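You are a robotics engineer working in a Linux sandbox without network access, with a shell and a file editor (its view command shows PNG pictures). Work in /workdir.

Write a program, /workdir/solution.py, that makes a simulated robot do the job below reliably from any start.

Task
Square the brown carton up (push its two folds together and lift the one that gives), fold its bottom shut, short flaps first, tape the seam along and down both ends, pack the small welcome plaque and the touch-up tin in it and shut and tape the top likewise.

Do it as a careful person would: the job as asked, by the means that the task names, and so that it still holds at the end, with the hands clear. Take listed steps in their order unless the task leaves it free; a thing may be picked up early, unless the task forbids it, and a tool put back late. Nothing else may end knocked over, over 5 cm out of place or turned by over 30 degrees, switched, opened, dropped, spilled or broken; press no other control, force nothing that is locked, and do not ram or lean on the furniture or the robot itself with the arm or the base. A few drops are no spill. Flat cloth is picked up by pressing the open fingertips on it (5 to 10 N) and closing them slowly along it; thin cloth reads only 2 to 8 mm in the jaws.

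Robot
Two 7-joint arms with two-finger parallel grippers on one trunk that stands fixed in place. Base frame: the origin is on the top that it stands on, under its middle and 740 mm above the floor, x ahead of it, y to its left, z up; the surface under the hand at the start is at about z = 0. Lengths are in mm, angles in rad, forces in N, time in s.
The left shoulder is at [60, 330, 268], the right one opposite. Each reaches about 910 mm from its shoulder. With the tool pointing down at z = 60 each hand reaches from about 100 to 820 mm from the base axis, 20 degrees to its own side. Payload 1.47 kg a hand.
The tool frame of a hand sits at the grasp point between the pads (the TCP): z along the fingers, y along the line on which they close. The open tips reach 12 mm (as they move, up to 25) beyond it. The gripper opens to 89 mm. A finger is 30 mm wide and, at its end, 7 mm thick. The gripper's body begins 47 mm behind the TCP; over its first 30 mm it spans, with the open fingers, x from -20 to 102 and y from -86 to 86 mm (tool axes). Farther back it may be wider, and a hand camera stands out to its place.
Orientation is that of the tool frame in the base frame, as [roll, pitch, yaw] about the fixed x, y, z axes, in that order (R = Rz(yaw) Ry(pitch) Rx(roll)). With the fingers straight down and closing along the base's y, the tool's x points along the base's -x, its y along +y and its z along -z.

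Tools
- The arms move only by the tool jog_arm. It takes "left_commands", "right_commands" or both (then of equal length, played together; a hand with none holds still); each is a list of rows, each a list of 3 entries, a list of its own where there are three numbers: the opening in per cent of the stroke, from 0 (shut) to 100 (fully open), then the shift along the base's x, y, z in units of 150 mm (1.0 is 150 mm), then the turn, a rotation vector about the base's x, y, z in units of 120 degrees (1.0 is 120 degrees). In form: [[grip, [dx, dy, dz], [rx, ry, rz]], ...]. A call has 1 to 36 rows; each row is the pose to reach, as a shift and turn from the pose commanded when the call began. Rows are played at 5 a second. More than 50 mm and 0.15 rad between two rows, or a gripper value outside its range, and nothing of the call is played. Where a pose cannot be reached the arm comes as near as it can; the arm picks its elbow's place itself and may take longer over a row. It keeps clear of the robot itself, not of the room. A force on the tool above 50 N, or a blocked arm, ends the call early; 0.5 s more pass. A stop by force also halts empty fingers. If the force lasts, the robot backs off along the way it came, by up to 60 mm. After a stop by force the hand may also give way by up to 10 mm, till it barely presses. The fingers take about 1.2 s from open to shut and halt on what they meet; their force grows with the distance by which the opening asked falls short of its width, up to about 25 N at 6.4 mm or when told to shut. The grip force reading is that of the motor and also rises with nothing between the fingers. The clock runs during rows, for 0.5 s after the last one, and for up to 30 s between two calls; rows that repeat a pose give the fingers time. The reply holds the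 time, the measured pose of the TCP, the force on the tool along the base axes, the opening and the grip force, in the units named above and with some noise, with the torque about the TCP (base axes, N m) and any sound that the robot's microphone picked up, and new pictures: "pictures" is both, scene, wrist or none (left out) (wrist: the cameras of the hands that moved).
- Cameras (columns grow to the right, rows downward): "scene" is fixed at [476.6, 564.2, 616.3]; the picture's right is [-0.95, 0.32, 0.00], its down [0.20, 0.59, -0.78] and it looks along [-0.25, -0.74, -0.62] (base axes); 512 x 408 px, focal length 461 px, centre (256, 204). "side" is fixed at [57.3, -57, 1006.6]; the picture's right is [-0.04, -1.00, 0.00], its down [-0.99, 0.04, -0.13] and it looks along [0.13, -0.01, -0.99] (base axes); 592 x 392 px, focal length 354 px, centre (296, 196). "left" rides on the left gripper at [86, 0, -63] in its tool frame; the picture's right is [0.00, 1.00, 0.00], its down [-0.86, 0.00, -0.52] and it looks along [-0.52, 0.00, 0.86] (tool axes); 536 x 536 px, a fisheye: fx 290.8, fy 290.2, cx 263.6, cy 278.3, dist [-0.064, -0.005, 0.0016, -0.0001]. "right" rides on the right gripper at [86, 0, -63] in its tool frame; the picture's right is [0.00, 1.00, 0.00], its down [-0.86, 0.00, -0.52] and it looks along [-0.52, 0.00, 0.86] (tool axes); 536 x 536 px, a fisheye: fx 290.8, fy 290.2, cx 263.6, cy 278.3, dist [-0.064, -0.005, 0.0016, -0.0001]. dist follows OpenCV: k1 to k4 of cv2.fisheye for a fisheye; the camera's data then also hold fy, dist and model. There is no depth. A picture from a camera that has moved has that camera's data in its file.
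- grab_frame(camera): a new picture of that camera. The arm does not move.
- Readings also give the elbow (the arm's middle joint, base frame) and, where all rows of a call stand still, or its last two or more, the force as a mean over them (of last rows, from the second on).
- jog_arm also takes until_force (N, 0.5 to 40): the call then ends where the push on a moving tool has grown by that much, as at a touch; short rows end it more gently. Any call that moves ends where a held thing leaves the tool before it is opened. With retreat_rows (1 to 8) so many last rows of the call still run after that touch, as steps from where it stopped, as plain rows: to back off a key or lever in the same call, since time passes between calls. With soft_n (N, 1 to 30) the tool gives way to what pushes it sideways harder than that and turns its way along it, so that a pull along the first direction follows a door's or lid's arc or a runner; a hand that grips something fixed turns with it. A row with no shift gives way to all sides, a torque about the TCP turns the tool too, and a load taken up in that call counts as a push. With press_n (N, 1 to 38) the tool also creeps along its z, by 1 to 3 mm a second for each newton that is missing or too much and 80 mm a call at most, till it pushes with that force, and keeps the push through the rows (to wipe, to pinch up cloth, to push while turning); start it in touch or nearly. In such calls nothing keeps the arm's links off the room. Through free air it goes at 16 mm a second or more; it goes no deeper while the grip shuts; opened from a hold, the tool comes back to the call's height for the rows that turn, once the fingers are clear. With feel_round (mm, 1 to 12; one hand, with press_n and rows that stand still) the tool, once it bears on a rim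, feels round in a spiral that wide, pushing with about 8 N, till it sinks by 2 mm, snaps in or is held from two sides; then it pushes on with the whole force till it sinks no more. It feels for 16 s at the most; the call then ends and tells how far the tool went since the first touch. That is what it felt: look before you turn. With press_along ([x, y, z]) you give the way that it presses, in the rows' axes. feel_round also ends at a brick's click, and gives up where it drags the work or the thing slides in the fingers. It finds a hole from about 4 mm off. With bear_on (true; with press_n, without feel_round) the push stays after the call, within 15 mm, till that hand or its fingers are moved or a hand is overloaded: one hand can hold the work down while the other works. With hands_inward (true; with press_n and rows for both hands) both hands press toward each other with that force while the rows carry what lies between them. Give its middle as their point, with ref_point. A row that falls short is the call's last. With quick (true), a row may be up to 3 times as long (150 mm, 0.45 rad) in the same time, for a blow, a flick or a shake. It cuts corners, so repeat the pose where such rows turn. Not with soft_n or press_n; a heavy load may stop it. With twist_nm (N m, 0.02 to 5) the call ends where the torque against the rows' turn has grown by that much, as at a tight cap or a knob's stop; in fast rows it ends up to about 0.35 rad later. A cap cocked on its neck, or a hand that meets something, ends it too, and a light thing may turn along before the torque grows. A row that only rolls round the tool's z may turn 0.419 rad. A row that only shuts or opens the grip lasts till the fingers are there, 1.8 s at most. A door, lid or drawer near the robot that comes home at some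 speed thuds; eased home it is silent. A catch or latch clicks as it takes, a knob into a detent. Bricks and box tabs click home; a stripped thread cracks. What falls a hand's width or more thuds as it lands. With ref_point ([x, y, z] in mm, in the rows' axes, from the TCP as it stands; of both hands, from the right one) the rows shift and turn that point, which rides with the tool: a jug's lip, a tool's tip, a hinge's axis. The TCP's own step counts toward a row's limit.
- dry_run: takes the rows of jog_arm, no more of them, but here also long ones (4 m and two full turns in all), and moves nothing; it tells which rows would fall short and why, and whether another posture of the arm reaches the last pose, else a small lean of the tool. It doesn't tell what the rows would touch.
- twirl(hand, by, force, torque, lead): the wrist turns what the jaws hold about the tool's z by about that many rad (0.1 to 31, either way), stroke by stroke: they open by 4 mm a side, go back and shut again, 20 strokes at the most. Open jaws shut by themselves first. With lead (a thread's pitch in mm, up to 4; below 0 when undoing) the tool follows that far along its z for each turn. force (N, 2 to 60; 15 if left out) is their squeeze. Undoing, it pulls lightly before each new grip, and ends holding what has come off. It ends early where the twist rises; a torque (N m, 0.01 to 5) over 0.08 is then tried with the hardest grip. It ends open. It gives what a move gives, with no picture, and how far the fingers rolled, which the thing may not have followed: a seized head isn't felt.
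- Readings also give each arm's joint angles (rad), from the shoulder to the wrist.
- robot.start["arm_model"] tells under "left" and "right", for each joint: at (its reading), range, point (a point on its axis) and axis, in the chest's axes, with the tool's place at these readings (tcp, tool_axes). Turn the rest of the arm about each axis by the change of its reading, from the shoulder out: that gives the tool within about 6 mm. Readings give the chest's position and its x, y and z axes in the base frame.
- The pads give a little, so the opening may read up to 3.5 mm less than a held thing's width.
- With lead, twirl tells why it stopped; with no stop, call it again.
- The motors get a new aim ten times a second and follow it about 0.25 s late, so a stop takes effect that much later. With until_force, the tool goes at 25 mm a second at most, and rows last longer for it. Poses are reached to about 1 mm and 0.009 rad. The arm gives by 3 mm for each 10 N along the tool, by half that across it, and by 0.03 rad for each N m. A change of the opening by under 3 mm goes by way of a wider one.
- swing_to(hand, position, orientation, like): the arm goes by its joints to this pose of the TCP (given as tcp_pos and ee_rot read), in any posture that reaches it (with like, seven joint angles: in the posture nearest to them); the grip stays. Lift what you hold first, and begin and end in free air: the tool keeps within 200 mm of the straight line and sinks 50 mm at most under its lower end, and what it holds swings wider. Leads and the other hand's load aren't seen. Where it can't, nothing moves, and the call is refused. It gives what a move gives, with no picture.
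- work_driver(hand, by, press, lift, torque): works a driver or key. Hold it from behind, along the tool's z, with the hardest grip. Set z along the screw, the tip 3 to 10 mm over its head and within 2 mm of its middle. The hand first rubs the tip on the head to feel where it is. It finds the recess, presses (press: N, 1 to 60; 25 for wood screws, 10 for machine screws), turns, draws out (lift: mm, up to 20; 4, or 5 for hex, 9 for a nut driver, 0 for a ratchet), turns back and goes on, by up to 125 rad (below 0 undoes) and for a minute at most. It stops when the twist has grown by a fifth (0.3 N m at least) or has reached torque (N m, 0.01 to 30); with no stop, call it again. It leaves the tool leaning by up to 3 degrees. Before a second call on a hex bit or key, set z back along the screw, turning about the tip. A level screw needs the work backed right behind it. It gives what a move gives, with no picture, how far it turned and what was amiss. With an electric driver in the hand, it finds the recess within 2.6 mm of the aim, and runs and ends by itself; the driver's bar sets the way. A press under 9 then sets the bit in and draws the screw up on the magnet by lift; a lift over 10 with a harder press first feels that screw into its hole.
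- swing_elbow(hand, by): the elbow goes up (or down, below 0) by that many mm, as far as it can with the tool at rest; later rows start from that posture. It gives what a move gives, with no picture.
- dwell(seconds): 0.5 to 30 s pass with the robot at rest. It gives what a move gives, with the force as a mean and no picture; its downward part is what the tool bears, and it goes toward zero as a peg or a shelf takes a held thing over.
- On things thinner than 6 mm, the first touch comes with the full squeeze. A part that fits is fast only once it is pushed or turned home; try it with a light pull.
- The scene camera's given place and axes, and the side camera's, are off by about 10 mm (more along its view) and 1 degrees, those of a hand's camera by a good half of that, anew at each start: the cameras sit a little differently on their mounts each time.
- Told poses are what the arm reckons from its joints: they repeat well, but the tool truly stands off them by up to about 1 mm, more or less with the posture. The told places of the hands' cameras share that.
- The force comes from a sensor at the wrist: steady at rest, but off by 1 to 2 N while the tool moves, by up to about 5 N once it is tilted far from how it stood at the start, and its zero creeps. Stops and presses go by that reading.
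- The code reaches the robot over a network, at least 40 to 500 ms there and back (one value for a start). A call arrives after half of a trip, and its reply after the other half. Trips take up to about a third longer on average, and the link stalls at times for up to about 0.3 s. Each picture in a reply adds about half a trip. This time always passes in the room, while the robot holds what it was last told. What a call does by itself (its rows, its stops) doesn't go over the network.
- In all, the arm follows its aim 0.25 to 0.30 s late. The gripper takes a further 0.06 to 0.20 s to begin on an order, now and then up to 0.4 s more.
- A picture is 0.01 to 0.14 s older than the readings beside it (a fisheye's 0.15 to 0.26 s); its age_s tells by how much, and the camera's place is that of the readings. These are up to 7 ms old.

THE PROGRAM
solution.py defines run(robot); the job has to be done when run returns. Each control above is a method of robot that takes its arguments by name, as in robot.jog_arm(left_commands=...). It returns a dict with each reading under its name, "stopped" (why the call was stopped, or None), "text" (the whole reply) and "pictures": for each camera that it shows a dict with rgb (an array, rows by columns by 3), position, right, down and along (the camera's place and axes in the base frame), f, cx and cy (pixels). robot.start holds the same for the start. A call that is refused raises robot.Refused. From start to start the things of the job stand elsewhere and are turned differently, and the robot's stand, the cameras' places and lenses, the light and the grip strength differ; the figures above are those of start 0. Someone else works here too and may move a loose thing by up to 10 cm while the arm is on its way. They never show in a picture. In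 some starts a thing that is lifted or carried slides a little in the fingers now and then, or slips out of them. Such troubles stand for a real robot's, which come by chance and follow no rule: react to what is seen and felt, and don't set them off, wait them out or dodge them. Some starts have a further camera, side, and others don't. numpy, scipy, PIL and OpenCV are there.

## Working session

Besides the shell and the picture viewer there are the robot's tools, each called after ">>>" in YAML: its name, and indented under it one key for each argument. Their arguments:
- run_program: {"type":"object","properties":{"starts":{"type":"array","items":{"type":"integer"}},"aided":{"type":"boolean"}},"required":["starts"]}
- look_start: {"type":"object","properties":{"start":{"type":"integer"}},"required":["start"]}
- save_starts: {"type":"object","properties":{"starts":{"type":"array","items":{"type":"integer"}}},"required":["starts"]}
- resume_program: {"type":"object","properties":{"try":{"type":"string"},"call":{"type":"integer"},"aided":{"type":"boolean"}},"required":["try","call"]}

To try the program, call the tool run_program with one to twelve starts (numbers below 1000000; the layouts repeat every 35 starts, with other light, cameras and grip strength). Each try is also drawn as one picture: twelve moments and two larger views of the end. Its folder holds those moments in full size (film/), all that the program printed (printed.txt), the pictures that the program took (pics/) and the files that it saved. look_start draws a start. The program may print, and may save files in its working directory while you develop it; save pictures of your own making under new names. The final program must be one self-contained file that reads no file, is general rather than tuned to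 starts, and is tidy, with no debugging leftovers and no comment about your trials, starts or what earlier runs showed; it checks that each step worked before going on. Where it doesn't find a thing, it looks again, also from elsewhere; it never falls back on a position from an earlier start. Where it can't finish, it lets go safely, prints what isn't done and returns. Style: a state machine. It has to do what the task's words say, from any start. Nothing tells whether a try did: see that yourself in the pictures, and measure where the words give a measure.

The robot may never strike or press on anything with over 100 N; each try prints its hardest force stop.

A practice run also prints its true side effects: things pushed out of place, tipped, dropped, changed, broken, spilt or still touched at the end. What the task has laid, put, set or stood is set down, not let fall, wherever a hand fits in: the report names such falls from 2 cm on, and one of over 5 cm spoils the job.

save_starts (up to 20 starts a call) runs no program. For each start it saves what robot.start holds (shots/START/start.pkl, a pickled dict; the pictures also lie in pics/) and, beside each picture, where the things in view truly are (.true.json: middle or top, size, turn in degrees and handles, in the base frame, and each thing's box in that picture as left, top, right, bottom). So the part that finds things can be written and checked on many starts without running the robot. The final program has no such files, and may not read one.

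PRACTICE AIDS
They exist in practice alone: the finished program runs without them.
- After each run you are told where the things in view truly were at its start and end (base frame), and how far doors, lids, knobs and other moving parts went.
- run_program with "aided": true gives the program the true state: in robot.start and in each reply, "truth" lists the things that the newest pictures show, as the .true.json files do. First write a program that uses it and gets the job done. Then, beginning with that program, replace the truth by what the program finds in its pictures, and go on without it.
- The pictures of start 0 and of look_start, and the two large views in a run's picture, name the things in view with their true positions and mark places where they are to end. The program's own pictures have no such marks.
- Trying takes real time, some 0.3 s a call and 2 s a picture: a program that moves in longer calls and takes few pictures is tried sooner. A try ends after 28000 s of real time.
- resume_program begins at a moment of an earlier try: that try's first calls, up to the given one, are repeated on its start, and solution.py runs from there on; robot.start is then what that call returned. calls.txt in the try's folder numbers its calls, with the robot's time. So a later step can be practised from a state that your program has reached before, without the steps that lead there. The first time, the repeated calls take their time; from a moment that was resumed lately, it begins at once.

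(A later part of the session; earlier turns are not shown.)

```bash
cd /workdir && cat src/45_figures.py src/58_things.py src/60_square.py src/61_turn.py src/62_flaps.py
```

```text
# ---------------------------------------------------------------- how the things look
# Each colour is scaled so that the thing stands out from the table by about 1.

CARTON, PLAQUE, TIN, GUN = "carton", "plaque", "tin", "tape gun"
BROWN, RED, GREEN, DARK_GREEN = vec(2, 0, -2), vec(1.1, -1.6, 0.5), vec(-2.2, 3, -1.1), vec(-1.5, 2, -1)
ORANGE, GREY = vec(1, 1.5, -2.5), vec(1, 1, 1) / 3


def flat_parts():
    """The flat carton about the middle of the wall it lies on; the fold at y = -290 gives."""
    return [np.vstack([cuboid((-135, 117, 0), (135, 117, 7)), cuboid((-137, -288, 4.5), (137, -288, 12))])]


def plaque_parts(floor=0):
    return [cuboid((-93, -25, floor + 3), (93, 25, floor + 19))]


def tin_parts(floor=0):
    """The dab of paint on the lid."""
    return [disc(0, 0, floor + 46, 9.2)]


def gun_parts():
    """The handle and the reel's hub."""
    return [cuboid((-58, -9.5, 14), (65, 9, 42)), disc(129.5, 26.3, 52.7, 36.6)]


def tube_parts(angle):
    """The opened carton lying on its side, its end walls risen by this angle."""
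    wall = cuboid((-135, -121, 0), (135, 121, 0))
    return [np.vstack([wall + (0, 85 * cosd(angle), 2), wall + (0, -85 * cosd(angle), 6 + 170 * sind(angle))])]


def box_figure(box, short, long):
    """The standing carton with its upper flaps folded by about these angles."""
    def parts(*angles):
        built = [cuboid((-88.5, -123.5, 1), (88.5, 123.5, box.p[2] + 49))]
        for angle, hinge, half in zip(angles, ((0, 122, 46.5), (0, -122, 46.5), (87, 0, 50.5), (-87, 0, 50.5)),
                                      (83, 83, 119, 119)):
            outward = unit(hinge * vec(1, 1, 0))
            along, normal = flap_axes(outward, angle)
            built.append(hinge + box.p[2] * Z + cuboid((0, -half, -1.5), (86, half, 1.5))
                         @ np.array([along, np.cross(Z, outward), normal]))
        return built

    return Figure(BROWN, parts, box, (short, short, long, long), [4] * 4)


LOOKS = {CARTON: (BROWN, flat_parts, range(-90, 90, 5)), GUN: (RED, gun_parts, range(0, 360, 8)),
         PLAQUE: (DARK_GREEN, plaque_parts, range(0, 180, 8)), TIN: (GREEN, tin_parts, [0])}


def shows(figure, least=12):
    return figure.seen >= least and figure.match > 0.65


def recognise(name, pose, views):
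    """The thing's figure fitted near this pose, or None."""
    figure = Figure(*LOOKS[name][:2], pose)
    fit([figure], views)
    return figure if shows(figure, 8 if name == TIN else 25) else None


def find(name, views, taken):
    """The thing's figure wherever it lies on the table outside the blocks, or None."""
    colour, parts, yaws = LOOKS[name]
    for pose in search(Figure(GREEN if name == PLAQUE else colour, parts), views, yaws, taken):
        figure = recognise(name, pose, views)
        if figure and name == CARTON:
            turned = figure.pose @ Pose.flat(0, -170, 180)
            if slot_depth(turned, views) > slot_depth(figure.pose, views):
                figure = recognise(name, turned, views)
        if figure:
            return figure
    return None


def excess(colour, points, beside, views):
    """For each point, how much more of the colour it has than the places beside it; nan if unseen."""
    total = count = 0
    for view in views:
        trio = points + np.multiply.outer((0, 1, -1), beside)[:, None]
        seen, (here, *others) = view.sees(trio).all(0), view.tint(colour, view.pixels(trio))
        total, count = total + seen * (here - np.mean(others, 0)), count + seen
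    return np.where(count, total / np.maximum(count, 1), np.nan)


def slot_depth(flat, views):
    """How dark the slots between the upper flaps are where this pose has them."""
    slots = vec(-120, -100, -80, -60, 60, 80, 100, 120)[:, None] * X
    return max(np.nansum(excess(-GREY, flat.at(slots + (0, y, 12)), 12 * flat.R[:, 1], views))
               for y in range(-55, -44, 2))


def tape_share(box, views, ys, zs):
    """The share of these places round the carton's seam that is seen to bear tape."""
    places = box.at([(x, y, z) for x in (-9, 9) for y in ys for z in zs])
    tint = excess(ORANGE, places, 48 * box.R[:, 0], views)
    return (tint > 0.3).sum() / max(np.isfinite(tint).sum(), 1)


# ---------------------------------------------------------------- picking and placing
# A loose thing's frame: origin on the table under its middle (the gun: its handle), x along it.

WIDTH = {PLAQUE: 52, TIN: 51, GUN: 23}
OUTLINE = {PLAQUE: [((-100, -26, 0), (100, 26, 19))], TIN: [((-26, -26, 0), (26, 26, 46))],
           GUN: [((-65, -13, 0), (75, 13, 46)), ((73, -29, 0), (185, 83, 60)), ((185, -48, 0), (250, 30, 58))],
           CARTON: [((-137, -290, 0), (137, 120, 14))]}
HULL = {PLAQUE: np.array([(x, 0, 10, 28) for x in (-80, -40, 40, 80)], float),
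        TIN: np.array([(0, 0, 23, 33)], float),
        GUN: np.array([(-45, 0, 29, 18), (-10, 0, 29, 18), (55, 0, 29, 18), (195, -15, 29, 32), (232, -28, 29, 30)]
                      + [(129 + 31 * cosd(a), 27 + 31 * sind(a), 29, 34) for a in range(0, 360, 60)])}
HOVER = 100 * Z


def from_above(height, yaw=0, offset=0, lean=0):
    """A grasp with the fingertips at this height."""
    R = turn(Z, yaw) @ turn(Y, lean) @ axes(-Z, X)
    return placed(R, (0, 0, 22), (offset, 0, height + 15 * abs(sind(lean))))


def opening(name, spare):
    return (WIDTH[name] + spare) / 0.888


def holds(rig, hand, name):
    return abs(rig.width(hand) - WIDTH[name]) < 6


def grasp_thing(rig, hand, name, pose, grasp):
    """From above the thing, goes down, grips it and lifts it."""
    target = pose @ grasp
    down = rig.move(hand, target.shifted(HOVER), target.shifted(55 * Z)) and rig.move(hand, target, until_force=9)
    if down:
        rig.set_grip(hand, 0)
        if not holds(rig, hand, name):
            rig.set_grip(hand, opening(name, 25))
    rig.shift(hand, HOVER, step=15)
    need(down and holds(rig, hand, name), f"the {name} is not in the hand")
    rig.blocks.pop(name, None)
    rig.load[hand] = np.column_stack([grasp.inverse().at(HULL[name][:, :3]), HULL[name][:, 3]])


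def lower(rig, hand, target, start=25):
    """Lowers the held thing until it is borne; gives how far above the target that was."""
    rig.move(hand, target.shifted(start * Z), step=20)
    rig.move(hand, target.shifted(-4 * Z), step=4, until_force=4)
    return rig.pose(hand).p[2] - target.p[2]


def let_go(rig, hand, name, spare=20):
    rig.set_grip(hand, opening(name, spare))
    rig.load[hand] = np.zeros((0, 4))


def put_down(rig, hand, name, grasp, goals):
    """Sets the held thing on the table at the first goal that can be reached; gives that goal."""
    goal = goals[rig.travel(hand, *[[(goal @ grasp).shifted(HOVER), goal @ grasp] for goal in goals])]
    need(holds(rig, hand, name), f"the {name} has slipped out of the hand")
    lower(rig, hand, goal @ grasp, 45)
    let_go(rig, hand, name)
    rig.shift(hand, HOVER, step=20)
    return goal


# ---------------------------------------------------------------- squaring the flat carton
# Written for a carton whose right fold gives; where the left one does, the hands swap roles.

def facing(flat):
    return 1 if cosd(flat.yaw) > 0 else -1


def squaring_place(flat):
    return Pose.flat(212, 22 * facing(flat), 90 - 90 * facing(flat))


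def at_folds(flat, stop, lifter):
    """The poses of both hands, from those of the hand at the firm fold and the one that lifts."""
    if facing(flat) > 0:
        return {LEFT: flat @ stop, RIGHT: flat @ lifter}
    mirror = np.diag([-1, 1, 1])
    return {hand: flat @ Pose(mirror @ pose.p, mirror @ pose.R @ np.diag([1, -1, 1]))
            for hand, pose in ((RIGHT, stop), (LEFT, lifter))}


def paths(pairs):
    return {hand: [pair[hand] for pair in pairs] for hand in HANDS}


def drag_flat(rig, flat, goal, check):
    """Slides the flat carton under the fingertips of both hands."""
    def hands(pose, lift=0):
        return at_folds(pose, on_tips(turn(Y, 10) @ from_end(LEFT, 18), (35, 100, 1 + lift)),
                        on_tips(turn(Y, 24) @ from_end(RIGHT, 18), (42, -65, 5.5 + lift)))

    goal = flat.toward(goal, 1 + 3.5 / max(flat.gap(goal) * vec(1, 80)))       # the card lags behind the fingers
    rig.set_grips(0, 0)
    rig.travel_both(paths([hands(flat, 80), hands(flat), hands(goal)]), [CARTON])
    check()
    need(rig.move_both(hands(flat, 18)) and rig.move_both(hands(flat), step=5)
         and rig.play(paths([hands(pose) for pose in line(flat, goal, 8, 0.04)])), "the flat carton is stuck")
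    rig.move_both(hands(goal, 80))


def square_up(rig, flat, bias, check):
    """Pushes the folds together, lifts the one that gives and bends the creases past square.
    The lifting finger meets its fold `bias` higher than usual."""
    edge = vec(13, 44.4, 12)

    def stop(lean, height, y=120):
        pose = placed(turn(Y, 16) @ from_end(LEFT, lean), (-15, 0, 24.2), (26, y, 0))
        return pose.shifted((height - pose.at(SHUT_TIPS)[:, 2].min()) * Z)

    def lifter(y, z):
        return placed(turn(X, 20) @ turn(Y, 14) @ axes(-Z, X), edge, (30, y, z))

    def rising(angle):
        diagonal = vec(0, -240 - 170 * cosd(angle), 170 * sind(angle))
        diagonal -= unit(diagonal) * np.interp(angle, (2, 2.5, 12, 20, 30, 45, 90), (0, 15, 14, 8, 4, 1, -3))
        _, y, z = turn(X, -np.interp(angle, (2, 12, 70, 104), (0, 2, 2, -0.5))) @ diagonal
        return at_folds(flat, stop(4 + 0.52 * max(0, angle - 40), stop_level), lifter(121 + y, lifter_level + z))

    def leaning(angle, lift=0):
        return lifter(-122 - 170 * cosd(angle), 170 * sind(angle) + np.interp(angle, (100, 140), (5, 8)) + lift)

    def squeeze():
        return (rig.force(LEFT) - rig.force(RIGHT))[1] / 2

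    away = stop(37, 60, 290)
    course = [at_folds(flat, stop(4, 80, 134), lifter(-306, 80)), at_folds(flat, stop(4, 8, 134), lifter(-306, 12)),
              at_folds(flat, stop(4, 1), lifter(-240, 125)), at_folds(flat, stop(37, 1), leaning(100)),
              at_folds(flat, away, leaning(140))]
    stop_hand, lifting_hand = course[0]
    rig.set_grips(*[100 * (hand == lifting_hand) for hand in HANDS])
    rig.travel_both(paths(course), [CARTON])
    check()
    rig.move_both(course[1], step=20)
    rig.move_both(at_folds(flat, stop(4, -2.5, 134), lifter(-306, 0)), step=3)
    stop_level = rig.pose(stop_hand).at(SHUT_TIPS)[:, 2].min() + 0.7
    lifter_level = rig.pose(lifting_hand).at(edge)[2] + 2.1 + bias
    need(stop_level < 3.5, "a finger came down on the carton")
    rig.move_both(at_folds(flat, stop(4, stop_level, 134), lifter(-306, lifter_level + 6)))
    slack = squeeze()
    rig.move_both(rising(2), step=4)
    for angles, least in (((2.1, 2.2, 2.3, 2.4, 2.5, 3, 3.5, 4, 5, 6), 4), (range(8, 21, 2), 2)):
        need(rig.play(paths([rising(angle) for angle in angles])) and squeeze() - slack > least,
             "a fold has slipped off its finger")
    need(rig.play(paths([rising(angle) for angle in range(23, 105, 3)])), "the carton does not open")
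    rig.move_both(at_folds(flat, stop(37, 1, 124), leaning(107, -2)), step=3)
    rig.move_both(at_folds(flat, stop(37, 3, 135), leaning(107, -2)))
    rig.move_both(at_folds(flat, away, leaning(107, -2)))
    bends = [leaning(angle) for angle in range(107, 138, 3)]
    bends += [leaning(angle, np.interp(angle, (90, 125), (3, 0))) for angle in range(137, 84, -4)]
    rig.play(paths([at_folds(flat, away, pose) for pose in bends]))
    rig.move_both(at_folds(flat, away, bends[-1].shifted((0, -30, 60))))


# ---------------------------------------------------------------- turning the carton over
# A hold is (x, y, z, yaw, roll, lean, gap): the point between the hands and the carton's heading,
# how the hands are rolled about its length and lean on its ends, and their distance from those.

BENCH = 245                     # how far ahead both hands can roll freely
ON_FLAPS = 137                  # height of the carton's middle while it stands on open flaps
SQUEEZE = -3


def holding(hand, hold):
    x, y, z, yaw, roll, lean, gap = hold
    R = turn(Y, roll) @ axes((0, -SIDE[hand] * cosd(lean), -sind(lean)), Z)
    return Pose.flat(x, y, yaw, z) @ placed(R, (0, 0, 23.2), SIDE[hand] * (124 + gap + 15 * abs(sind(lean))) * Y)


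def carry(rig, holds, step):
    way = []
    for start, end in zip(holds, holds[1:]):
        count = max(len(line(holding(hand, start), holding(hand, end), step, 0.1)) for hand in HANDS)
        way += list(np.linspace(start, end, count + 1)[1:])
    return rig.play({hand: [holding(hand, hold) for hold in way] for hand in HANDS})


def roll_carton(rig, places):
    """Takes the carton between the fingertips, carries it through these holds and lets go."""
    holds = [(*places[0], 42)] + [(*place, SQUEEZE) for place in places] + [(*places[-1], 25)]
    rig.set_grips(50, 50)
    rig.travel_both({hand: [holding(hand, hold) for hold in holds] for hand in HANDS}, [CARTON])
    before = rig.force(LEFT) - rig.force(RIGHT)
    held = carry(rig, holds[:2], 5) and (rig.force(LEFT) - rig.force(RIGHT) - before)[1] > 7
    if not held:
        carry(rig, holds[1::-1], 5)
    need(held, "the hands do not feel the carton between them")
    need(carry(rig, holds[1:-2], 20) and carry(rig, holds[-3:-1], 8), "the carton was stopped on its way")
    carry(rig, holds[-2:], 5)


def stand_carton(rig, tube, side):
    """From lying on its side to standing bottom up; side 1: the bottom is the near end."""
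    first, last = 270 - 45 * side, 270 + 45 * side
    roll_carton(rig, [(*tube.p, tube.yaw, first, -15), (BENCH - 13, 0, 175, 0, first, -15),
                      (BENCH - 10, 0, 180, 0, 270, -15), (BENCH, 0, 170, 0, last, -15),
                      (BENCH, 0, ON_FLAPS, 0, last, -15)])


def flip_carton(rig, box):
    """From bottom up to upright."""
    roll_carton(rig, [(*box.p[:2], 120, box.yaw, 235, -15), (BENCH, 0, 200, 0, 235, -15),
                      (BENCH + 10, 0, 220, 0, 190, -7.5), (BENCH + 10, 0, 220, 0, 145, 0),
                      (BENCH + 10, 0, 220, 0, 100, 7.5), (BENCH, 0, 200, 0, 55, 15),
                      (BENCH, 0, 100, 0, 55, 15), (BENCH, 0, 69, 0, 55, 15)])


# ---------------------------------------------------------------- folding the flaps
# The carton's frame: origin in its middle, y along the seam, z up.

LID = 52.5                      # height of the shut flaps over the middle
SHUT_TIPS = np.array([(x, y, 24.2) for x in (-15, 15) for y in (-6, 6)])


def carton_block(box, top=137):
    return [Block((-89, -124, -140), (89, 124, top), box)]


def from_end(hand, lean, camera=1):
    """Fingers down and leaning in from the hand's own end; camera 1: outward, -1: inward."""
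    return axes((0, -SIDE[hand] * sind(lean), -cosd(lean)), camera * SIDE[hand] * Y)


def on_tips(R, where):
    """The shut fingers with their lowest corner at this place."""
    return placed(R, SHUT_TIPS[(SHUT_TIPS @ R[2]).argmin()], where)


def flap_axes(outward, angle):
    """Along a flap folded by this angle, and its outer normal."""
    return Z * cosd(angle) - outward * sind(angle), outward * cosd(angle) + Z * sind(angle)


def on_flap(R, hinge, outward, angle, radius):
    """The shut fingertips touching the outside of a flap."""
    along, normal = flap_axes(outward, angle)
    tip = SHUT_TIPS.mean(0)
    stand_off = 2 - ((SHUT_TIPS - tip) @ R.T @ normal).min()
    return placed(R, tip, hinge + radius * along + stand_off * normal)


def slide_carton(rig, box, goal, top=137):
    """Takes the standing carton between the open hands, which squares it, and sets it at the goal."""
    def hands(pose, gap, lift=0):
        return {hand: pose @ placed(turn(Y, 32) @ from_end(hand, 28), (-15, 0, 12),
                                    (0, SIDE[hand] * (124 + gap), 12 + lift)) for hand in HANDS}

    rig.set_grips(100, 100)
    rig.blocks[CARTON] = carton_block(box, top)
    course = [hands(box, 35, 70), hands(box, 25), hands(box, 0), hands(goal, 0), hands(goal, 35, 70)]
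    rig.travel_both({hand: [poses[hand] for poses in course] for hand in HANDS}, [CARTON])
    need(rig.move_both(hands(box, 25)) and rig.move_both(hands(box, -2.5), step=5),
         "the hands were stopped beside the carton")
    way = [hands(pose, -2.5, 2) for pose in line(box, goal, 7, 0.04)] + [hands(goal, -2.5)]
    arrived = rig.play({hand: [poses[hand] for poses in way] for hand in HANDS})
    need(arrived, "the carton was stopped on its way")
    rig.blocks[CARTON] = carton_block(goal, top)
    rig.move_both(hands(goal, 25), step=8)
    rig.move_both(hands(goal, 35, 70))


def fold_short_flaps(rig, box, deepest):
    """Folds both short flaps in at once, far past level, since they spring back."""
    def pushing(hand, angle):
        R = turn(Y, np.interp(angle, (0, 80), (8, 0))) @ from_end(hand, np.interp(angle, (100, 160), (15, 0)))
        return box @ on_flap(R, vec(0, 122 * SIDE[hand], 46.5), SIDE[hand] * Y, angle, 58)

    def fold(angles, **options):
        return rig.play({hand: [pushing(hand, angle) for angle in angles] for hand in HANDS}, **options)

    rig.set_grips(0, 0)
    rig.blocks[CARTON] = carton_block(box)
    rig.travel_both({hand: [pushing(hand, -25).shifted(50 * Z)] + [pushing(hand, angle) for angle in (-25, 60, deepest)]
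                     for hand in HANDS}, [CARTON])
    folded = fold(range(-25, 106, 5)) and fold(range(110, deepest + 1, 4), until_force=10)
    fold(range(110, 49, -10))
    rig.move_both({hand: pushing(hand, 50).shifted(80 * Z) for hand in HANDS})
    need(folded, "a short flap met something")


def fold_long_flaps(rig, box):
    """The left hand turns the far flap in while the right one keeps the short flaps down.
    Still holding the carton by that flap, it lets the right one crease both flaps."""
    def pinching(angle, y=109):
        along, _ = flap_axes(X, angle)
        return box @ Pose(vec(87, y, 50.5) + 64 * along, axes(-Y * cosd(6) + along * sind(6), -along))

    def keeping(height):
        return box @ placed(axes(-Z, -X), (0, 0, 12), (-38, 0, height))

    def pushing(side, angle):
        R = axes((0, sind(22), -cosd(22)), -Y)
        radius = np.interp(angle, (20, 70), (66, 56))
        return box @ on_flap(R, vec(87 * side, 10, 50.5), side * X, angle, radius)

    rig.set_grips(45, 100)
    rig.blocks[CARTON] = carton_block(box)
    rig.travel(LEFT, [pinching(0, 175), pinching(0), pinching(62), pinching(62, 175)],
               ignore=[CARTON], alone=True)
    over_near, over_far = pushing(-1, -15).shifted(50 * Z), pushing(1, 45).shifted(40 * Z)
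    rig.travel(RIGHT, [keeping(175), keeping(44), keeping(175)], ignore=[CARTON], alone=True)
    need(rig.move(LEFT, pinching(0), step=15), "the hand was stopped at the long flap")
    rig.set_grip(LEFT, 0)
    need(rig.move(RIGHT, keeping(95)) and rig.move(RIGHT, keeping(43), step=8),
         "the short flaps cannot be held down")
    need(rig.move(LEFT, *[pinching(angle) for angle in range(2, 63, 3)], until_force=18), "a long flap jams")
    rig.move(RIGHT, keeping(175))
    rig.set_grip(RIGHT, 0)
    rig.travel(RIGHT, [over_near, pushing(-1, -15), pushing(-1, 90), over_far, pushing(1, 90)], ignore=[CARTON])
    rig.move(RIGHT, pushing(-1, -15))
    need(rig.move(RIGHT, *[pushing(-1, angle) for angle in range(-10, 61, 5)], until_force=18), "a long flap jams")
    rig.move(RIGHT, *[pushing(-1, angle) for angle in (68, 76, 84, 89, 93, 93, 80, 65, 50, 35)], over_far)
    rig.move(RIGHT, pushing(1, 45), pushing(1, 55), pushing(1, 61))
    rig.set_grip(LEFT, 16)
    rig.move(LEFT, pinching(62, 175), step=12)
    rig.move(RIGHT, *[pushing(1, angle) for angle in (68, 76, 84, 89, 93, 93, 80, 65, 50, 35)], over_far)
    rig.blocks[CARTON] = carton_block(box, 118)
```

```bash
cd /workdir && cat src/64_tape.py src/66_pack.py src/80_job.py
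```

```text
# ---------------------------------------------------------------- taping

ROLLER = vec(235, -32, 29)      # in the gun's frame
ROLLER_RADIUS = 12.5
GUN_GRASP = Pose((36, 0, 31), axes((sind(48), 0, -cosd(48)), (1, 0, 1)))
LEG = 52                        # how far the tape goes down each end


class Taper:
    """Runs the gun in the right hand over a carton that the left hand holds.

    A spot is (y, z, facing, pitch, push): where the roller touches, which way the card faces there
    (0: the left end, 90: up, 180: the right end), how steeply the gun stands and how hard it
    presses. A push below zero is a gap of so many mm."""

    def __init__(self, rig, box, grasp):
        self.rig, self.box, self.grasp = rig, box, grasp
        self.felt = np.zeros(3)         # where the faces are felt, against where they were thought
        self.spot = self.zero = None

    @staticmethod
    def normal(spot):
        return Y * cosd(spot[2]) + Z * sind(spot[2])

    def pose(self, spot):
        """What the hand must aim at, given how wrist and pads yield under the push."""
        (y, z, _, pitch, push), normal = spot, self.normal(spot)
        centre = vec(0, y, z) + self.felt + (ROLLER_RADIUS + max(0, -push)) * normal
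        tool = placed(axes(X, Y * cosd(pitch) - Z * sind(pitch)), ROLLER, centre) @ self.grasp
        force = max(0, push) * normal
        sag = Rotation.from_rotvec(-0.05 * np.cross(centre - tool.p, force) / 1000).as_matrix()
        return self.box @ Pose(tool.p - 0.2 * force, sag @ tool.R)

    def settle(self):
        """Corrects the place of the face until the roller presses as it should."""
        normal, push = self.normal(self.spot), self.spot[4]
        outward = self.box.R @ normal
        lever = norm(np.cross(self.pose(self.spot).R @ self.grasp.inverse().at(ROLLER), outward))
        give = 0.25 + 0.05 * lever ** 2 / 1000
        for _ in range(9):
            excess = (self.rig.force(RIGHT) - self.zero) @ outward - push
            if -0.17 < excess / push < 0.33:
                return
            self.felt += np.clip(excess * give, -5, 5) * normal
            need(abs(self.felt @ normal) < 20, "the roller does not meet the carton")
            self.rig.move(RIGHT, self.pose(self.spot), step=2)
        raise Trouble("the carton gives way under the roller")

    def set_down(self, spot):
        self.spot, self.zero = spot, self.rig.force(RIGHT)
        self.felt += 4 * self.normal(spot)
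        self.rig.move(RIGHT, self.pose(spot), step=4)
        self.settle()

    def roll(self, *spots):
        way = []
        for start, end in zip((self.spot,) + spots, spots):
            count = int(norm(np.subtract(end, start) * (1, 1, 0.4, 2, 1.5)) / 6) + 2
            way += list(np.linspace(start, end, count)[1:])
        need(self.rig.play({RIGHT: [self.pose(spot) for spot in way]}), "the gun was stopped")
        self.spot = spots[-1]

    def hold(self, pose, force):
        self.rig.travel(LEFT, [pose.shifted(90 * Z), pose], ignore=[CARTON])
        zero = self.rig.force(LEFT)
        self.rig.move(LEFT, pose.shifted(55 * Z))
        self.rig.move(LEFT, pose.shifted(-2 * Z), step=6)
        need(self.rig.bear(LEFT, -Z, force, zero) and abs(self.rig.pose(LEFT).p[2] - pose.p[2]) < 5,
             "the flaps do not lie level under the hand")

    def tack(self):
        """Holds both long flaps down and joins them with a short length of tape."""
        rig, first, last = self.rig, (-15, LID, 90, 52, 9), (-70, LID, 90, 52, 9)
        approach = [self.pose(first[:4] + (-85,)), self.pose(first[:4] + (-14,))]
        retreat = [self.pose(last[:4] + (-20,)), self.pose((-130, LID, 90, 60, -95))]
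        rig.set_grip(LEFT, 100)
        self.hold(self.box @ placed(turn(Z, -14) @ from_end(LEFT, 40, -1), (-15, 0, 12), (0, 88, LID)), 18)
        rig.travel(RIGHT, approach + retreat, ignore=[CARTON])
        rig.move(RIGHT, approach[1], step=20)
        rig.sounds.clear()
        self.set_down(first)
        self.roll(last)
        self.settle()
        rig.move(RIGHT, *retreat, step=15)
        rig.shift(LEFT, 90 * Z, step=10)
        need("rip" in rig.sounds, "no tape came off the gun")

    def strip(self):
        """One length of tape up the left end, along the seam and down the right end."""
        rig, foot = self.rig, LID - LEG
        approach = [(-40, LID, 90, 64, -50), (60, LID, 90, 75, -30), (150, LID, 90, 80, -20),
                    (124, 25, 0, 99, -22), (124, foot, 0, 99, -14)]
        stretches = [
            [(124, 47, 0, 99, 6.5), (124, 47, 42, 97, 6), (119, LID, 42, 96, 6), (119, LID, 90, 93, 6),
             (104, LID, 90, 89, 8)],
            [(50, LID, 90, 76, 10)],
            [(-30, LID, 90, 62, 10)],
            [(-100, LID, 90, 52, 9)],
            [(-117, LID, 90, 50, 7), (-121, LID, 100, 49, -4), (-124, 50, 150, 45, -5), (-124, 42, 180, 42, -5),
             (-124, 42, 180, 42, 6.5)],
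            [(-124, 15, 180, 42, 6.5)]]
        retreat = [(-124, foot, 180, 54, -25), (-124, foot, 180, 56, -60), (-124, LID + 30, 180, 70, -75)]
        rig.blocks[CARTON] = carton_block(self.box, 60)
        rig.set_grip(LEFT, 0)
        self.hold(self.box @ placed(turn(Z, 44) @ from_end(LEFT, 47), (15, 0, 24.2), (-66, 35, LID)), 28)
        course = approach + [spots[-1] for spots in stretches] + retreat
        rig.travel(RIGHT, [self.pose(spot) for spot in course], ignore=[CARTON])
        rig.move(RIGHT, *map(self.pose, approach[1:]), step=15)
        self.set_down((124, foot, 0, 99, 6.5))
        self.roll((124, 15, 0, 99, 6.5))
        self.settle()
        rig.sounds.clear()
        for spots in stretches:
            self.roll(*spots)
            self.settle()
        whole = "rip" in rig.sounds and "snap" not in rig.sounds
        self.roll((-124, foot, 180, 42, 6.5), (-124, foot, 180, 54, 4))       # tipped, the blade cuts
        rig.move(RIGHT, *map(self.pose, retreat), step=15)
        rig.shift(LEFT, 90 * Z, step=10)
        need(whole, "the tape parted early")


# ---------------------------------------------------------------- packing

FLOOR = -44.5                   # height of the carton's floor over its middle


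def set_inside(rig, hand, name, box, grasp, x):
    """Sets the held thing on the floor of the open carton; tells whether it got there."""
    def target(side):
        return box @ Pose((x, -8 * side, FLOOR + grasp.p[2]), axes(-Z, side * Y))

    side = (1, -1)[rig.travel(hand, *[[target(side).shifted(215 * Z), target(side)] for side in (1, -1)],
                              ignore=[CARTON])]
    need(holds(rig, hand, name), f"the {name} has slipped out of the hand")
    inside = lower(rig, hand, target(side), 205) < 15
    if inside:
        let_go(rig, hand, name, 9)
    rig.move(hand, target(side).shifted(215 * Z), step=20)
    return inside


def push_plaque_aside(rig, hand, box):
    """Slides the plaque to the near wall, which frees the middle of the floor."""
    def finger(side, x, lean, height):
        return box @ placed(turn(Y, lean) @ axes(-Z, side * Y), (0, 0, 24.2), (x, -8 * side, FLOOR + height))

    def course(side):
        return [finger(side, 47, -16, 215), finger(side, 47, -16, 7), finger(side, -17, 5, 7),
                finger(side, -10, 5, 12), finger(side, -8, 5, 215)]

    rig.set_grip(hand, 0)
    poses = course((1, -1)[rig.travel(hand, course(1), course(-1), ignore=[CARTON])])
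    down = rig.move(hand, poses[1], until_force=5)
    rig.move(hand, *(poses[2:4] if down else poses[:1]), step=6)
    rig.move(hand, poses[4], step=20)
    need(down, "the finger does not get down beside the plaque")


# ---------------------------------------------------------------- the job

def surroundings(side, width=690):
    """What the arms keep out of at this bench: its shelves, walls and rack, and the leaflet's stand.
    side 1: the robot faces the wall; -1: it has the wall behind it. width: how far off the rack is."""
    bench = Pose() if side > 0 else Pose.flat(295, 0, 180)
    fixed = [((455, -900, 375), (900, 10, 620)), ((465, -900, 920), (900, 150, 1200)),
             ((700, -900, 0), (900, 900, 1200)), ((-900, -900, 0), (170, -width, 1200)),
             ((-900, -1200, 0), (900, -830, 1200))]
    return ([Block(*corners, bench) for corners in fixed]
            + [Block((0, -480, 0), (200, y, 305), bench @ Pose(x * X, turn(Y, 29.5))) for x, y in ((348, 75), (440, 165))])


def viewpoints(hand):
    """Poses from which a hand looks over the table, the most telling first."""
    side, back, ahead = SIDE[hand], axes((sind(10), 0, -cosd(10)), X), axes(-Z, -X)
    return [Pose((260, 150 * side, 400), from_end(hand, 22)), Pose((250, 230 * side, 340), back),
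            Pose((330, 200 * side, 330), ahead), Pose((250, 460 * side, 330), back),
            Pose((200, 110 * side, 380), back), Pose((330, 400 * side, 330), ahead)]


PARKING = {PLAQUE: Pose.flat(560, 255), TIN: Pose.flat(410, 275)}
TURNS = {PLAQUE: (0, 180), TIN: range(0, 360, 45)}
GRASPS = {PLAQUE: [from_above(4, yaw, offset, lean) for offset in (0, 35, -35, 60, -60) for lean in (0, 20, -20)
                   for yaw in TURNS[PLAQUE]],
          TIN: [from_above(22, yaw, 0, lean) for lean in (0, 20, -20) for yaw in TURNS[TIN]]}


class Job:
    """The state machine. Each state looks, acts, checks and gives the next state."""

    ATTEMPTS = 4

    def __init__(self, robot):
        self.rig = Rig(robot)
        self.lying = {}         # where the loose things were last seen
        self.held = {}          # for each hand, what it holds and how
        self.side = self.box = self.gun_home = self.taper = None
        self.end = "bottom"
        self.to_do = ["square the carton up", "fold the bottom shut", "tape the bottom", "pack the plaque",
                      "pack the tin", "fold the top shut", "tape the top"]
        self.failures = {}

    def run(self):
        state = self.survey
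        while state:
            log("STATE", state.__name__)  # DEV
            try:
                state = state()
            except (Trouble, self.rig.robot.Refused) as trouble:
                print(f"{state.__name__} ({self.end}): {trouble}")
                log("TROUBLE", trouble)  # DEV
                self.failures[state, self.end] = self.failed(state) + 1
                self.back_off()
                if self.failed(state) >= self.ATTEMPTS:
                    return self.give_up()
        print("The carton is packed and taped.")

    def failed(self, state):
        return self.failures.get((state, self.end), 0)

    def done(self, task):
        self.to_do = [other for other in self.to_do if other != task]

    def back_off(self):
        """Takes both hands off the work."""
        rig = self.rig
        for hand in HANDS:
            if hand in self.held and not holds(rig, hand, self.held[hand][0]):
                self.lying.pop(self.held.pop(hand)[0], None)
                rig.load[hand] = np.zeros((0, 4))
            if hand not in self.held and 1.5 < rig.width(hand) < 10:
                rig.set_grip(hand, 20)
            if rig.aim[hand].p[2] < 260:
                rig.shift(hand, 15 * Z - 25 * rig.aim[hand].R[:, 2], step=10)
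                rig.shift(hand, min(130, 290 - rig.aim[hand].p[2]) * Z, until_force=15)

    def give_up(self):
        for hand, (name, _) in list(self.held.items()):
            try:
                self.put(hand, [self.gun_home if name == GUN else self.lying[name]])
            except (Trouble, self.rig.robot.Refused) as trouble:
                print(f"The {name} could not be put down: {trouble}")
        print("Not done: " + ", ".join(self.to_do or ["put the tape gun back"]))

    # ------------------------------------------------------------ looking

    def looks(self, first=0):
        """Ever more views, from one viewpoint after another."""
        views = []
        for poses in list(zip(*map(viewpoints, HANDS)))[first:]:
            try:
                views = views + self.rig.look_from({hand: pose for hand, pose in zip(HANDS, poses) if hand not in self.held})
            except NoWay:
                continue
            yield views

    def spot(self, name, views):
        """Looks for a loose thing in these views and notes where it lies."""
        taken = [block for other in (PLAQUE, GUN) if other != name for block in self.rig.blocks.get(other, [])]
        figure = (name in self.lying and recognise(name, self.lying[name], views)) or find(name, views, taken)
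        seen(self.rig, name, figure, views)  # DEV
        if figure:
            self.note(name, figure.pose)
        return figure

    def note(self, name, pose):
        self.lying[name] = pose
        self.rig.blocks[name] = [Block(*corners, pose) for corners in OUTLINE[name]]

    def locate(self, name):
        need(any(self.spot(name, views) for views in self.looks()), f"the {name} is not to be seen")
        return self.lying[name]

    def still_there(self, name, *hands):
        figure = recognise(name, self.lying[name], self.rig.look(*hands))
        return figure and self.lying[name].gap(figure.pose)[0] < 8

    def locate_carton(self, figure_at):
        """Fits the opened carton where it is expected, then farther and farther from there."""
        for views in self.looks():
            for offsets in ([(0, 0)], [(x, y) for x in (-70, 0, 70) for y in (-70, 0, 70)]):
                figures = [figure_at(self.box.shifted((x, y, 0))) for x, y in offsets]
                for figure in figures:
                    fit([figure], views, (30, 18, 10, 6, 4))
                figure = max(figures, key=lambda one: one.match)
                seen(self.rig, "box", figure, views)  # DEV
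                if shows(figure, 40):
                    self.box = figure.pose.shifted(self.box.p[2] * Z)
                    self.rig.blocks[CARTON] = [Block(*bounds(figure.build(*figure.values[3:])), figure.pose)]
                    return figure.values[3:], views
        raise Trouble("the carton does not look as it should")

    def locate_box(self, short, long):
        """Finds the standing carton; gives the angles of its short and long flaps, and the views."""
        return self.locate_carton(lambda box: box_figure(box, short, long))

    # ------------------------------------------------------------ handling loose things

    def take(self, hand, name, grasps):
        """Picks a thing up, unless the hand has it already; gives the grasp."""
        rig = self.rig
        if hand in self.held:
            return self.held[hand][1]
        rig.set_grip(hand, opening(name, 25))
        for _ in range(3):
            pose = self.lying.get(name) or self.locate(name)
            grasp = grasps[rig.travel(hand, *[[(pose @ one).shifted(HOVER), pose @ one] for one in grasps], ignore=[name])]
            if not self.spot(name, rig.look(hand)):
                self.locate(name)
            elif pose.gap(self.lying[name])[0] < 12:
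                pose = Pose(self.lying[name].p, pose.R) if name == TIN else self.lying[name]
                grasp_thing(rig, hand, name, pose, grasp)
                self.held[hand] = name, grasp
                return grasp
        raise Trouble(f"the {name} is not where it was seen")

    def put(self, hand, goals):
        name, grasp = self.held[hand]
        self.note(name, put_down(self.rig, hand, name, grasp, goals))
        del self.held[hand]

    def park(self, name):
        self.take(self.packer, name, GRASPS[name])
        self.put(self.packer, [PARKING[name] @ Pose.flat(0, 0, yaw) for yaw in TURNS[name]])

    def pack(self, name, x):
        """Sets a thing into the carton; one that cannot be gripped upright where it lies is moved first."""
        upright = GRASPS[name][:len(TURNS[name])]
        try:
            grasp = self.take(self.packer, name, upright)
        except NoWay:
            self.park(name)
            grasp = self.take(self.packer, name, upright)
        inside = set_inside(self.rig, self.packer, name, self.box, grasp, x)
        if not inside:
            self.park(name)
        self.held.pop(self.packer, None)
        need(inside, f"the {name} does not get down to the carton's floor")
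        self.done(f"pack the {name}")

    @property
    def packer(self):
        return LEFT if self.side > 0 else RIGHT

    # ------------------------------------------------------------ the states

    def survey(self):
        """Finds the things, and from them how the hands' cameras truly sit."""
        rig = self.rig
        rig.blocks = {"room": surroundings(1) + surroundings(-1) + [Block((-900, -900, 0), (900, 900, 60))]}
        rig.set_grips(100, 100)
        for views in self.looks():
            if len(views) < 6:
                continue
            for pose in search(Figure(BROWN, flat_parts), views, LOOKS[CARTON][2], [], 1):
                fit([Figure(BROWN, flat_parts, pose)], views, mounts=rig.mounts.values())
            figures = {name: self.spot(name, views) for name in LOOKS}
            if all(figures.values()):
                fit(figures.values(), views, mounts=rig.mounts.values())
                for name, figure in figures.items():
                    self.note(name, figure.pose)
                    seen(rig, name, figure, views)  # DEV
                self.side = facing(self.lying[CARTON])
                gun_reach = np.abs(self.lying[GUN].at(HULL[GUN][:, :3])[:, 1]) + HULL[GUN][:, 3]
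                rig.blocks["room"] = surroundings(self.side, max(690, gun_reach[1] + 115, gun_reach.max() + 60))
                return self.clear_bench
        raise Trouble("not to be seen: " + ", ".join(name for name in LOOKS if name not in self.lying))

    def clear_bench(self):
        """Moves the plaque and the tin out of the room that the carton and the hands need."""
        flat = self.lying[CARTON]
        needed = [Block((-160, -330, 0), (160, 165, 50), pose) for pose in (flat, squaring_place(flat))]
        needed.append(Block((110, -450, 0), (370, 450, 50)))
        for name in (PLAQUE, TIN):
            pose = self.lying.get(name) or self.locate(name)
            if any((block.distance(pose.at(HULL[name][:, :3])) < HULL[name][:, 3]).any() for block in needed):
                self.park(name)
        return self.centre_carton

    def centre_carton(self):
        for _ in range(4):
            flat = self.locate(CARTON)
            way, angle = flat.gap(squaring_place(flat))
            if way < 8 and angle < 0.055:
                return self.square_carton
            drag_flat(self.rig, flat, squaring_place(flat), self.check_flat)
            self.note(CARTON, squaring_place(flat))
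        raise Trouble("the flat carton does not follow the hands")

    def check_flat(self):
        need(self.still_there(CARTON, *HANDS), "the carton has been moved")

    def square_carton(self):
        flat = self.lying[CARTON]
        square_up(self.rig, flat, (0, -1.5, 1.5, 0)[self.failed(self.square_carton)], self.check_flat)
        self.box = Pose.flat(*flat.p[:2], wrap(flat.yaw, 180), 89)
        self.rig.blocks[CARTON] = [Block((-137, -160, -89), (137, 160, 89), self.box)]
        return self.stand_bottom_up

    def stand_bottom_up(self):
        (angle,), _ = self.locate_carton(lambda tube: Figure(BROWN, tube_parts, tube, [85], [10]))
        need(abs(angle - 90) < 25, "the carton has not stayed open")
        stand_carton(self.rig, self.box, self.side)
        self.done("square the carton up")
        self.expect_box(Pose.flat(BENCH, 0, 0, ON_FLAPS))
        return self.fold_short

    def expect_box(self, box):
        self.box, self.rig.blocks[CARTON] = box, carton_block(box)

    def fold_short(self):
        self.locate_box(0, 0)
        fold_short_flaps(self.rig, self.box, 150 if self.end == "bottom" else 138)
        return self.fold_long

    def fold_long(self):
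        self.locate_box(84, 0)
        fold_long_flaps(self.rig, self.box)
        return self.slide_to_taping

    def slide_to_taping(self):
        self.locate_box(86, 42)
        self.done(f"fold the {self.end} shut")
        goal = Pose.flat(205, -35, -2, self.box.p[2])
        slide_carton(self.rig, self.box, goal, 118)
        self.box = goal
        return self.tack

    def take_gun(self):
        fresh = RIGHT not in self.held and GUN in self.lying
        grasp = self.take(RIGHT, GUN, [GUN_GRASP])
        if fresh:
            self.gun_home = self.lying[GUN]
        return grasp

    def tack(self):
        self.locate_box(86, 42)
        self.taper = Taper(self.rig, self.box, self.take_gun())
        self.taper.tack()
        return self.tape

    def tape(self):
        _, views = self.locate_box(90, 90)
        log("tack share", tape_share(self.box, views, range(-60, -25, 8), [LID]))  # DEV
        self.taper.box, self.taper.grasp = self.box, self.take_gun()
        self.taper.strip()
        return self.return_gun

    def return_gun(self):
        self.take_gun()
        self.put(RIGHT, [self.gun_home])
        return self.inspect_tape

    def inspect_tape(self):
        _, views = self.locate_box(90, 90)
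        shares = [tape_share(self.box, views, range(-115, 116, 10), [LID])]
        shares += [tape_share(self.box, views, [y], LID - np.arange(10, 41, 6)) for y in (124, -124)]
        log("tape shares", shares)  # DEV
        self.done(f"tape the {self.end}")
        return self.slide_to_bench if self.end == "bottom" else None

    def slide_to_bench(self):
        self.locate_box(90, 90)
        goal = Pose.flat(BENCH, 0, 0, ON_FLAPS)
        slide_carton(self.rig, self.box, goal, 60)
        self.box = goal
        return self.turn_upright

    def turn_upright(self):
        self.locate_box(90, 90)
        flip_carton(self.rig, self.box)
        self.expect_box(Pose.flat(BENCH, 0, 0, LID))
        self.end = "top"
        return self.pack_plaque

    def pack_plaque(self):
        self.locate_box(0, 0)
        self.pack(PLAQUE, 0)
        return self.make_room

    def make_room(self):
        push_plaque_aside(self.rig, self.packer, self.box)
        return self.pack_tin

    def pack_tin(self):
        self.locate_box(0, 0)
        self.pack(TIN, 5)
        return self.fold_short


def run(robot):
    Job(robot).run()
```

```bash
cd /workdir && cat dev/b.sh dev/dbg.py dev/full.py dev/sub.py dev/s.py dev/g.py dev/w.py dev/e6.py; ls runs | tail -5; ls runs/049 runs/049/* | head -40
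```

```text
#!/bin/bash
cd /workdir; cat src/[1-8]*.py dev/dbg.py "$@" > solution.py; python3 -m py_compile solution.py; date

# ---- development only
import time as _time, pickle, warnings; warnings.simplefilter('ignore')
np.set_printoptions(precision=2,suppress=True,linewidth=200)
_LOG=open('log.txt','w')
def log(*a):
    print(*a,file=_LOG,flush=True)
def thing(r,name):
    for t in r.get('truth',[]):
        if t['name']==name: return t
def ang(r):
    o={}
    for t in r.get('truth',[]):
        if 'now' in t: o[''.join(w[0] for w in t['name'].split()[2:]).replace('bf','B').replace('tf','T')]=t['now']
    w=[o.pop(k) if k!='bw' else 180-o.pop(k) for k in ('lw','rw','bw') if k in o]
    try:
        K,_=true_K(r); e=Rotation.from_matrix(K.R).as_euler('YXZ'.lower(),degrees=True); ks=f" K{[round(v) for v in K.p]} p{e[0]:.0f} r{e[1]:.0f} y{e[2]:.0f}"
    except Exception: ks=''
    return (f'W={w[0]:.0f} ' if w else '')+' '.join(f'{k}={v:.0f}' for k,v in sorted(o.items(),key=lambda kv:kv[0][1:]+kv[0]) if abs(v)>2.5)+ks
class Spy:
    def __init__(s,robot): s._r=robot; s.start=robot.start; s.Refused=robot.Refused; s.n=0; s.last=robot.start
    def __getattr__(s,name):
        def f(**kw):
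            s.n+=1
            try: r=getattr(s._r,name)(**kw)
            except s.Refused as e:
                log(s.n,name,'REFUSED',e,'##',kw.get('hand'),kw.get('like')); s.n-=1; raise
            s.last=r
            if 'clock' not in r or 'left_tcp_pos' not in r: log(s.n,name,kw.get('camera',''),'' if name=='grab_frame' else r['text'][:200]); return r
            hs=[h for h in HANDS if h+'_commands' in kw or kw.get('hand')==h or norm(vec(*r[h+'_force']))>7] or HANDS
            ex=[l for l in r['text'].split('\n') if not l.startswith(('left_','right_','chest','clock','stops so','truth')) and 'joints allow' not in l and 'picture' not in l]
            ex=' !! '+' | '.join(ex).replace('out of reach, approached as far as the arm can','OOR').replace(' (1 is at the shoulder)','').replace('the force on the tool changed by as much as was asked; the commanded pose now lies on the row\'s line, as far along as the tool got','touch') if ex else ''
            log(s.n,name[:5],r['clock'],*[f"{h[0].upper()}{[round(v) for v in r[h+'_tcp_pos']]} F{[round(v,1) for v in r.get(h+'_mean force',r[h+'_force'])]} w{r[h+'_gripper_width']:.0f}".replace(', ',',') for h in hs],ang(r).replace(', ',','),ex,'##',*[r[h+'_joint angles'] for h in hs],*[r[h+'_wrist_torque'] for h in hs])
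            return r
        return f
def flat_carton(rig):
    c=thing(rig.reply,'brown carton')
    if c: return Pose.flat(*c['centre'][:2],c['yaw']+90)
    c=thing(rig.reply,'brown carton inside'); return Pose.flat(*c['top'][:2],c['yaw']+90)@Pose((45,0,0))
def dump(rig):
    for t in rig.reply.get('truth',[]):
        if 'carton' in t['name'] and 'leaflet' not in t['name']: log('   ##',{k:v for k,v in t.items() if k not in('box','moves','shut_open')})
def true_K(r):
    """carton frame (x bottom->top, y to left wall, z front->back) at the middle of the tube, and wall angle"""
    th=90
    for n,f in (('left wall',lambda a:a),('right wall',lambda a:a),('back wall',lambda a:180-a)):
        t=thing(r,'brown carton '+n)
        if t: th=f(t['now'])
    e=vec(0,-cosd(th),sind(th)); n=vec(0,sind(th),cosd(th))
    W={'front':(-85*e-2*Z,-Y,50.5),'back':(85*e+2*Z,Y,50.5),'left':(120*Y+2*n,-e,46.5),'right':(-120*Y-2*n,e,46.5)}
    P=[];D=[]
    for k,(c,ax,h) in W.items():
        t=thing(r,'brown carton'+('' if k=='front' else f' {k} wall'))
        if t:
            P.append((c,t['centre']))
            if 'axis' in t: D.append((-X,t['axis']))
        for end,s in (('top',1),('bottom',-1)):
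            t=thing(r,f'brown carton {k} {end} flap')
            if t: P.append((c+s*h*X,t['pivot'])); D.append((s*ax,t['axis']))
    a,b=np.array([p[0] for p in P]),np.array([p[1] for p in P])
    A=np.vstack([a-a.mean(0)]+[60*np.array(d[0]) for d in D]); Bv=np.vstack([b-b.mean(0)]+[60*np.array(d[1]) for d in D])
    R=Rotation.align_vectors(Bv,A)[0].as_matrix()
    return Pose(b.mean(0)-R@a.mean(0),R),th
def true_box(r):
    K,th=true_K(r); y=K.R[:,1]*np.sign(K.R[1,1])
    return Pose.flat(K.p[0],K.p[1],np.degrees(np.arctan2(-y[0],y[1])),K.p[2])
def true_thing(rig,name):
    for cam in (None,'side','scene','left','right'):
        if cam: rig.robot.grab_frame(camera=cam); rig.rest()
        t=thing(rig.reply,name)
        if t: return Pose.flat(*(t['handles'][0] if 'handles' in t else t['centre'])[:2],t['yaw'],t['centre'][2])
def draw(v,figs):
    im=np.clip(np.exp(v.light)-6,0,255); im=(255*(im/255)**.7).astype(np.uint8).copy()
    for f in figs:
        W,n=f.outline(v); px=v.pixels(W@f.corners(f.values)); o,ok=find_edges(v,f.colour,px,n,4)
        for p,g in zip(px,ok&(abs(o)<2)): cv2.circle(im,tuple(np.round(p).astype(int).tolist()),1,(0,255,0) if g else (255,0,255),-1)
    return im
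TRUE={PLAQUE:'small welcome plaque',TIN:'touch-up tin',GUN:'red tape gun'}
def seen(rig,name,f,views):
    r={'truth':list({t['name']:t for v in views for t in getattr(v,'truth',None) or []}.values())}; e=''
    try:
        if name=='box': T=true_box(r)
        elif name==CARTON: K,_=true_K(r); T=Pose.flat(*K.at((0,85,0))[:2],K.yaw)
        else: t=thing(r,TRUE[name]); T=Pose.flat(*(t['handles'][0] if 'handles' in t else t['centre'])[:2],t['yaw'])
        e=f'err {(f.pose.p-T.p)[:2].round(1)} {0 if name==TIN else wrap(f.pose.yaw-T.yaw,180):.1f}' if f else f'true {T.p}'
    except Exception: pass
    log('SEE',name,*((f.values.round(0),f'match {f.match:.2f}/{f.seen}') if f else ['NONE']),len(views),e)
    cv2.imwrite(f'see_{rig.robot.n:03d}_{name[:4]}.jpg',np.hstack([draw(v,[f] if f else []) for v in views[-2:]])[...,::-1])
_picture=Rig.picture
def picture(s,camera):
    v=_picture(s,camera); v.truth=s.robot.last.get('truth'); p=dict(s.robot.last['pictures'][camera]); p['rgb']=cv2.imencode('.png',np.asarray(p['rgb'],np.uint8))[1]
    pickle.dump((camera,p,v.mount.copy(),v.balls,v.truth,{h:(s.pose(h).p,s.pose(h).R) for h in HANDS}),open(f'view_{s.robot.n:03d}.pkl','wb')); return v
Rig.picture=picture
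def run(robot):
    import traceback
    try: Job(Spy(robot)).run()
    except Exception: print(traceback.format_exc()[-900:]); log(traceback.format_exc())
def sub(f,a,b,n=1):
    import glob
    f=glob.glob(f'/workdir/src/{f}*')[0] if f[0].isdigit() else f
    s=open(f).read(); assert a in s,(f,a); open(f,'w').write(s.replace(a,b) if n==0 else s.replace(a,b,n))
import sys,glob,re,os,time
# s.py [run] [pattern]: state-level summary
a=sys.argv[1:]; pre=a[0] if a and a[0]!='-' else sorted(glob.glob('/workdir/runs/*'))[-1].split('/')[-1][:3]
pat=a[1] if len(a)>1 else 'TROUBLE|Trace|Error|share'
print(time.strftime('%H:%M'))
for run in sorted(glob.glob(f'/workdir/runs/{pre}*')):
    print('==',run.split('/')[-1]); n=0; st=''
    for l in open(run+'/log.txt'):
        l=re.sub(r' *##.*','',l.rstrip()); m=re.match(r'(\d+) ',l)
        if m: n=m[1]
        if l.startswith('STATE'): st=l[6:]
        elif re.search(pat,l): print(' ',n,st,re.sub(r'np.float64|\. ?(?=[ \]])','',re.sub(' +',' ',l))[:230])
import sys,glob,re
# g.py run:first-last ...  raw-ish log lines (with joints if -j)
for a in [a for a in sys.argv[1:] if a[0]!='-']:
    r,ns=a.split(':'); run=sorted(glob.glob(f'/workdir/runs/{r}') or glob.glob(f'/workdir/runs/*start{r}'))[-1]; print('==',run[14:])
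    R=[(int(x.split('-')[0]),int(x.split('-')[-1])) for x in ns.split(',')]; n=0; prev=None
    for l in open(run+'/log.txt'):
        m=re.match(r'(\d+) ',l)
        if m: n=int(m[1])
        if any(lo<=n<=hi for lo,hi in R):
            l=l.rstrip(); l=re.sub(r' *##.*','',l) if '-j' not in sys.argv else l
            l=re.sub(r' F\[([^\]]*)\]',lambda m:m[0] if max(abs(float(v)) for v in m[1].split(','))>2 else '',l)
            k=re.search(r'W=.*? y-?\d+',l)
            if k:
                if k[0]==prev or '-k' in sys.argv: l=l.replace(k[0],'')
                prev=k[0]
            print(re.sub(' +',' ',l).replace('jog_a ','').replace('grab_frame','pic').replace(', ',',')[:300])
import sys,glob; sys.path.insert(0,'/workdir/dev')
from mont import *; import pickle,cv2,numpy as np
# w.py cols scale run:n,n,n ...   (overlay if there is one, else the raw view)
ims=[];lab=[]
for a in sys.argv[3:]:
    r,ns=a.split(':'); run=sorted(glob.glob(f'/workdir/runs/{r}') or glob.glob(f'/workdir/runs/*start{r}'))[-1]
    for n in ns.split(','):
        f=glob.glob(f'{run}/see_{int(n.rstrip("r")):03d}*')
        if f and n[-1]!='r':
            im=Image.open(f[0]); new=[im.crop((x,0,x+536,536)) for x in range(0,im.width,536)]
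        else: new=[Image.fromarray((255*(cv2.imdecode(pickle.load(open(f'{run}/view_{int(n.rstrip("r")):03d}.pkl','rb'))[1]['rgb'],1)/255)**.75).astype(np.uint8))]
        ims+=new; lab+=[f'{r}:{n}']*len(new)
mont(ims,'/tmp/a.png',int(sys.argv[1]),float(sys.argv[2]),lab)
def run(robot):
    rig=Rig(Spy(robot))
    for cam in ('right','scene','left'):
        rig.rest(); r=rig.robot.grab_frame(camera=cam); t=thing(r,'red tape gun')
        if t: print(cam,t); print(rig.pose(RIGHT).inverse().at(t['centre']),rig.pose(RIGHT).inverse().at(t['handles'][0]) if 'handles' in t else '',GUN_GRASP.inverse().at((0,0,29)),rig.pose(RIGHT).p); break
    rig.look(RIGHT)
049_start30
049_start33
049_start5
049_start8
050_start3ls: cannot access 'runs/049': No such file or directory
ls: cannot access 'runs/049/*': No such file or directory
```

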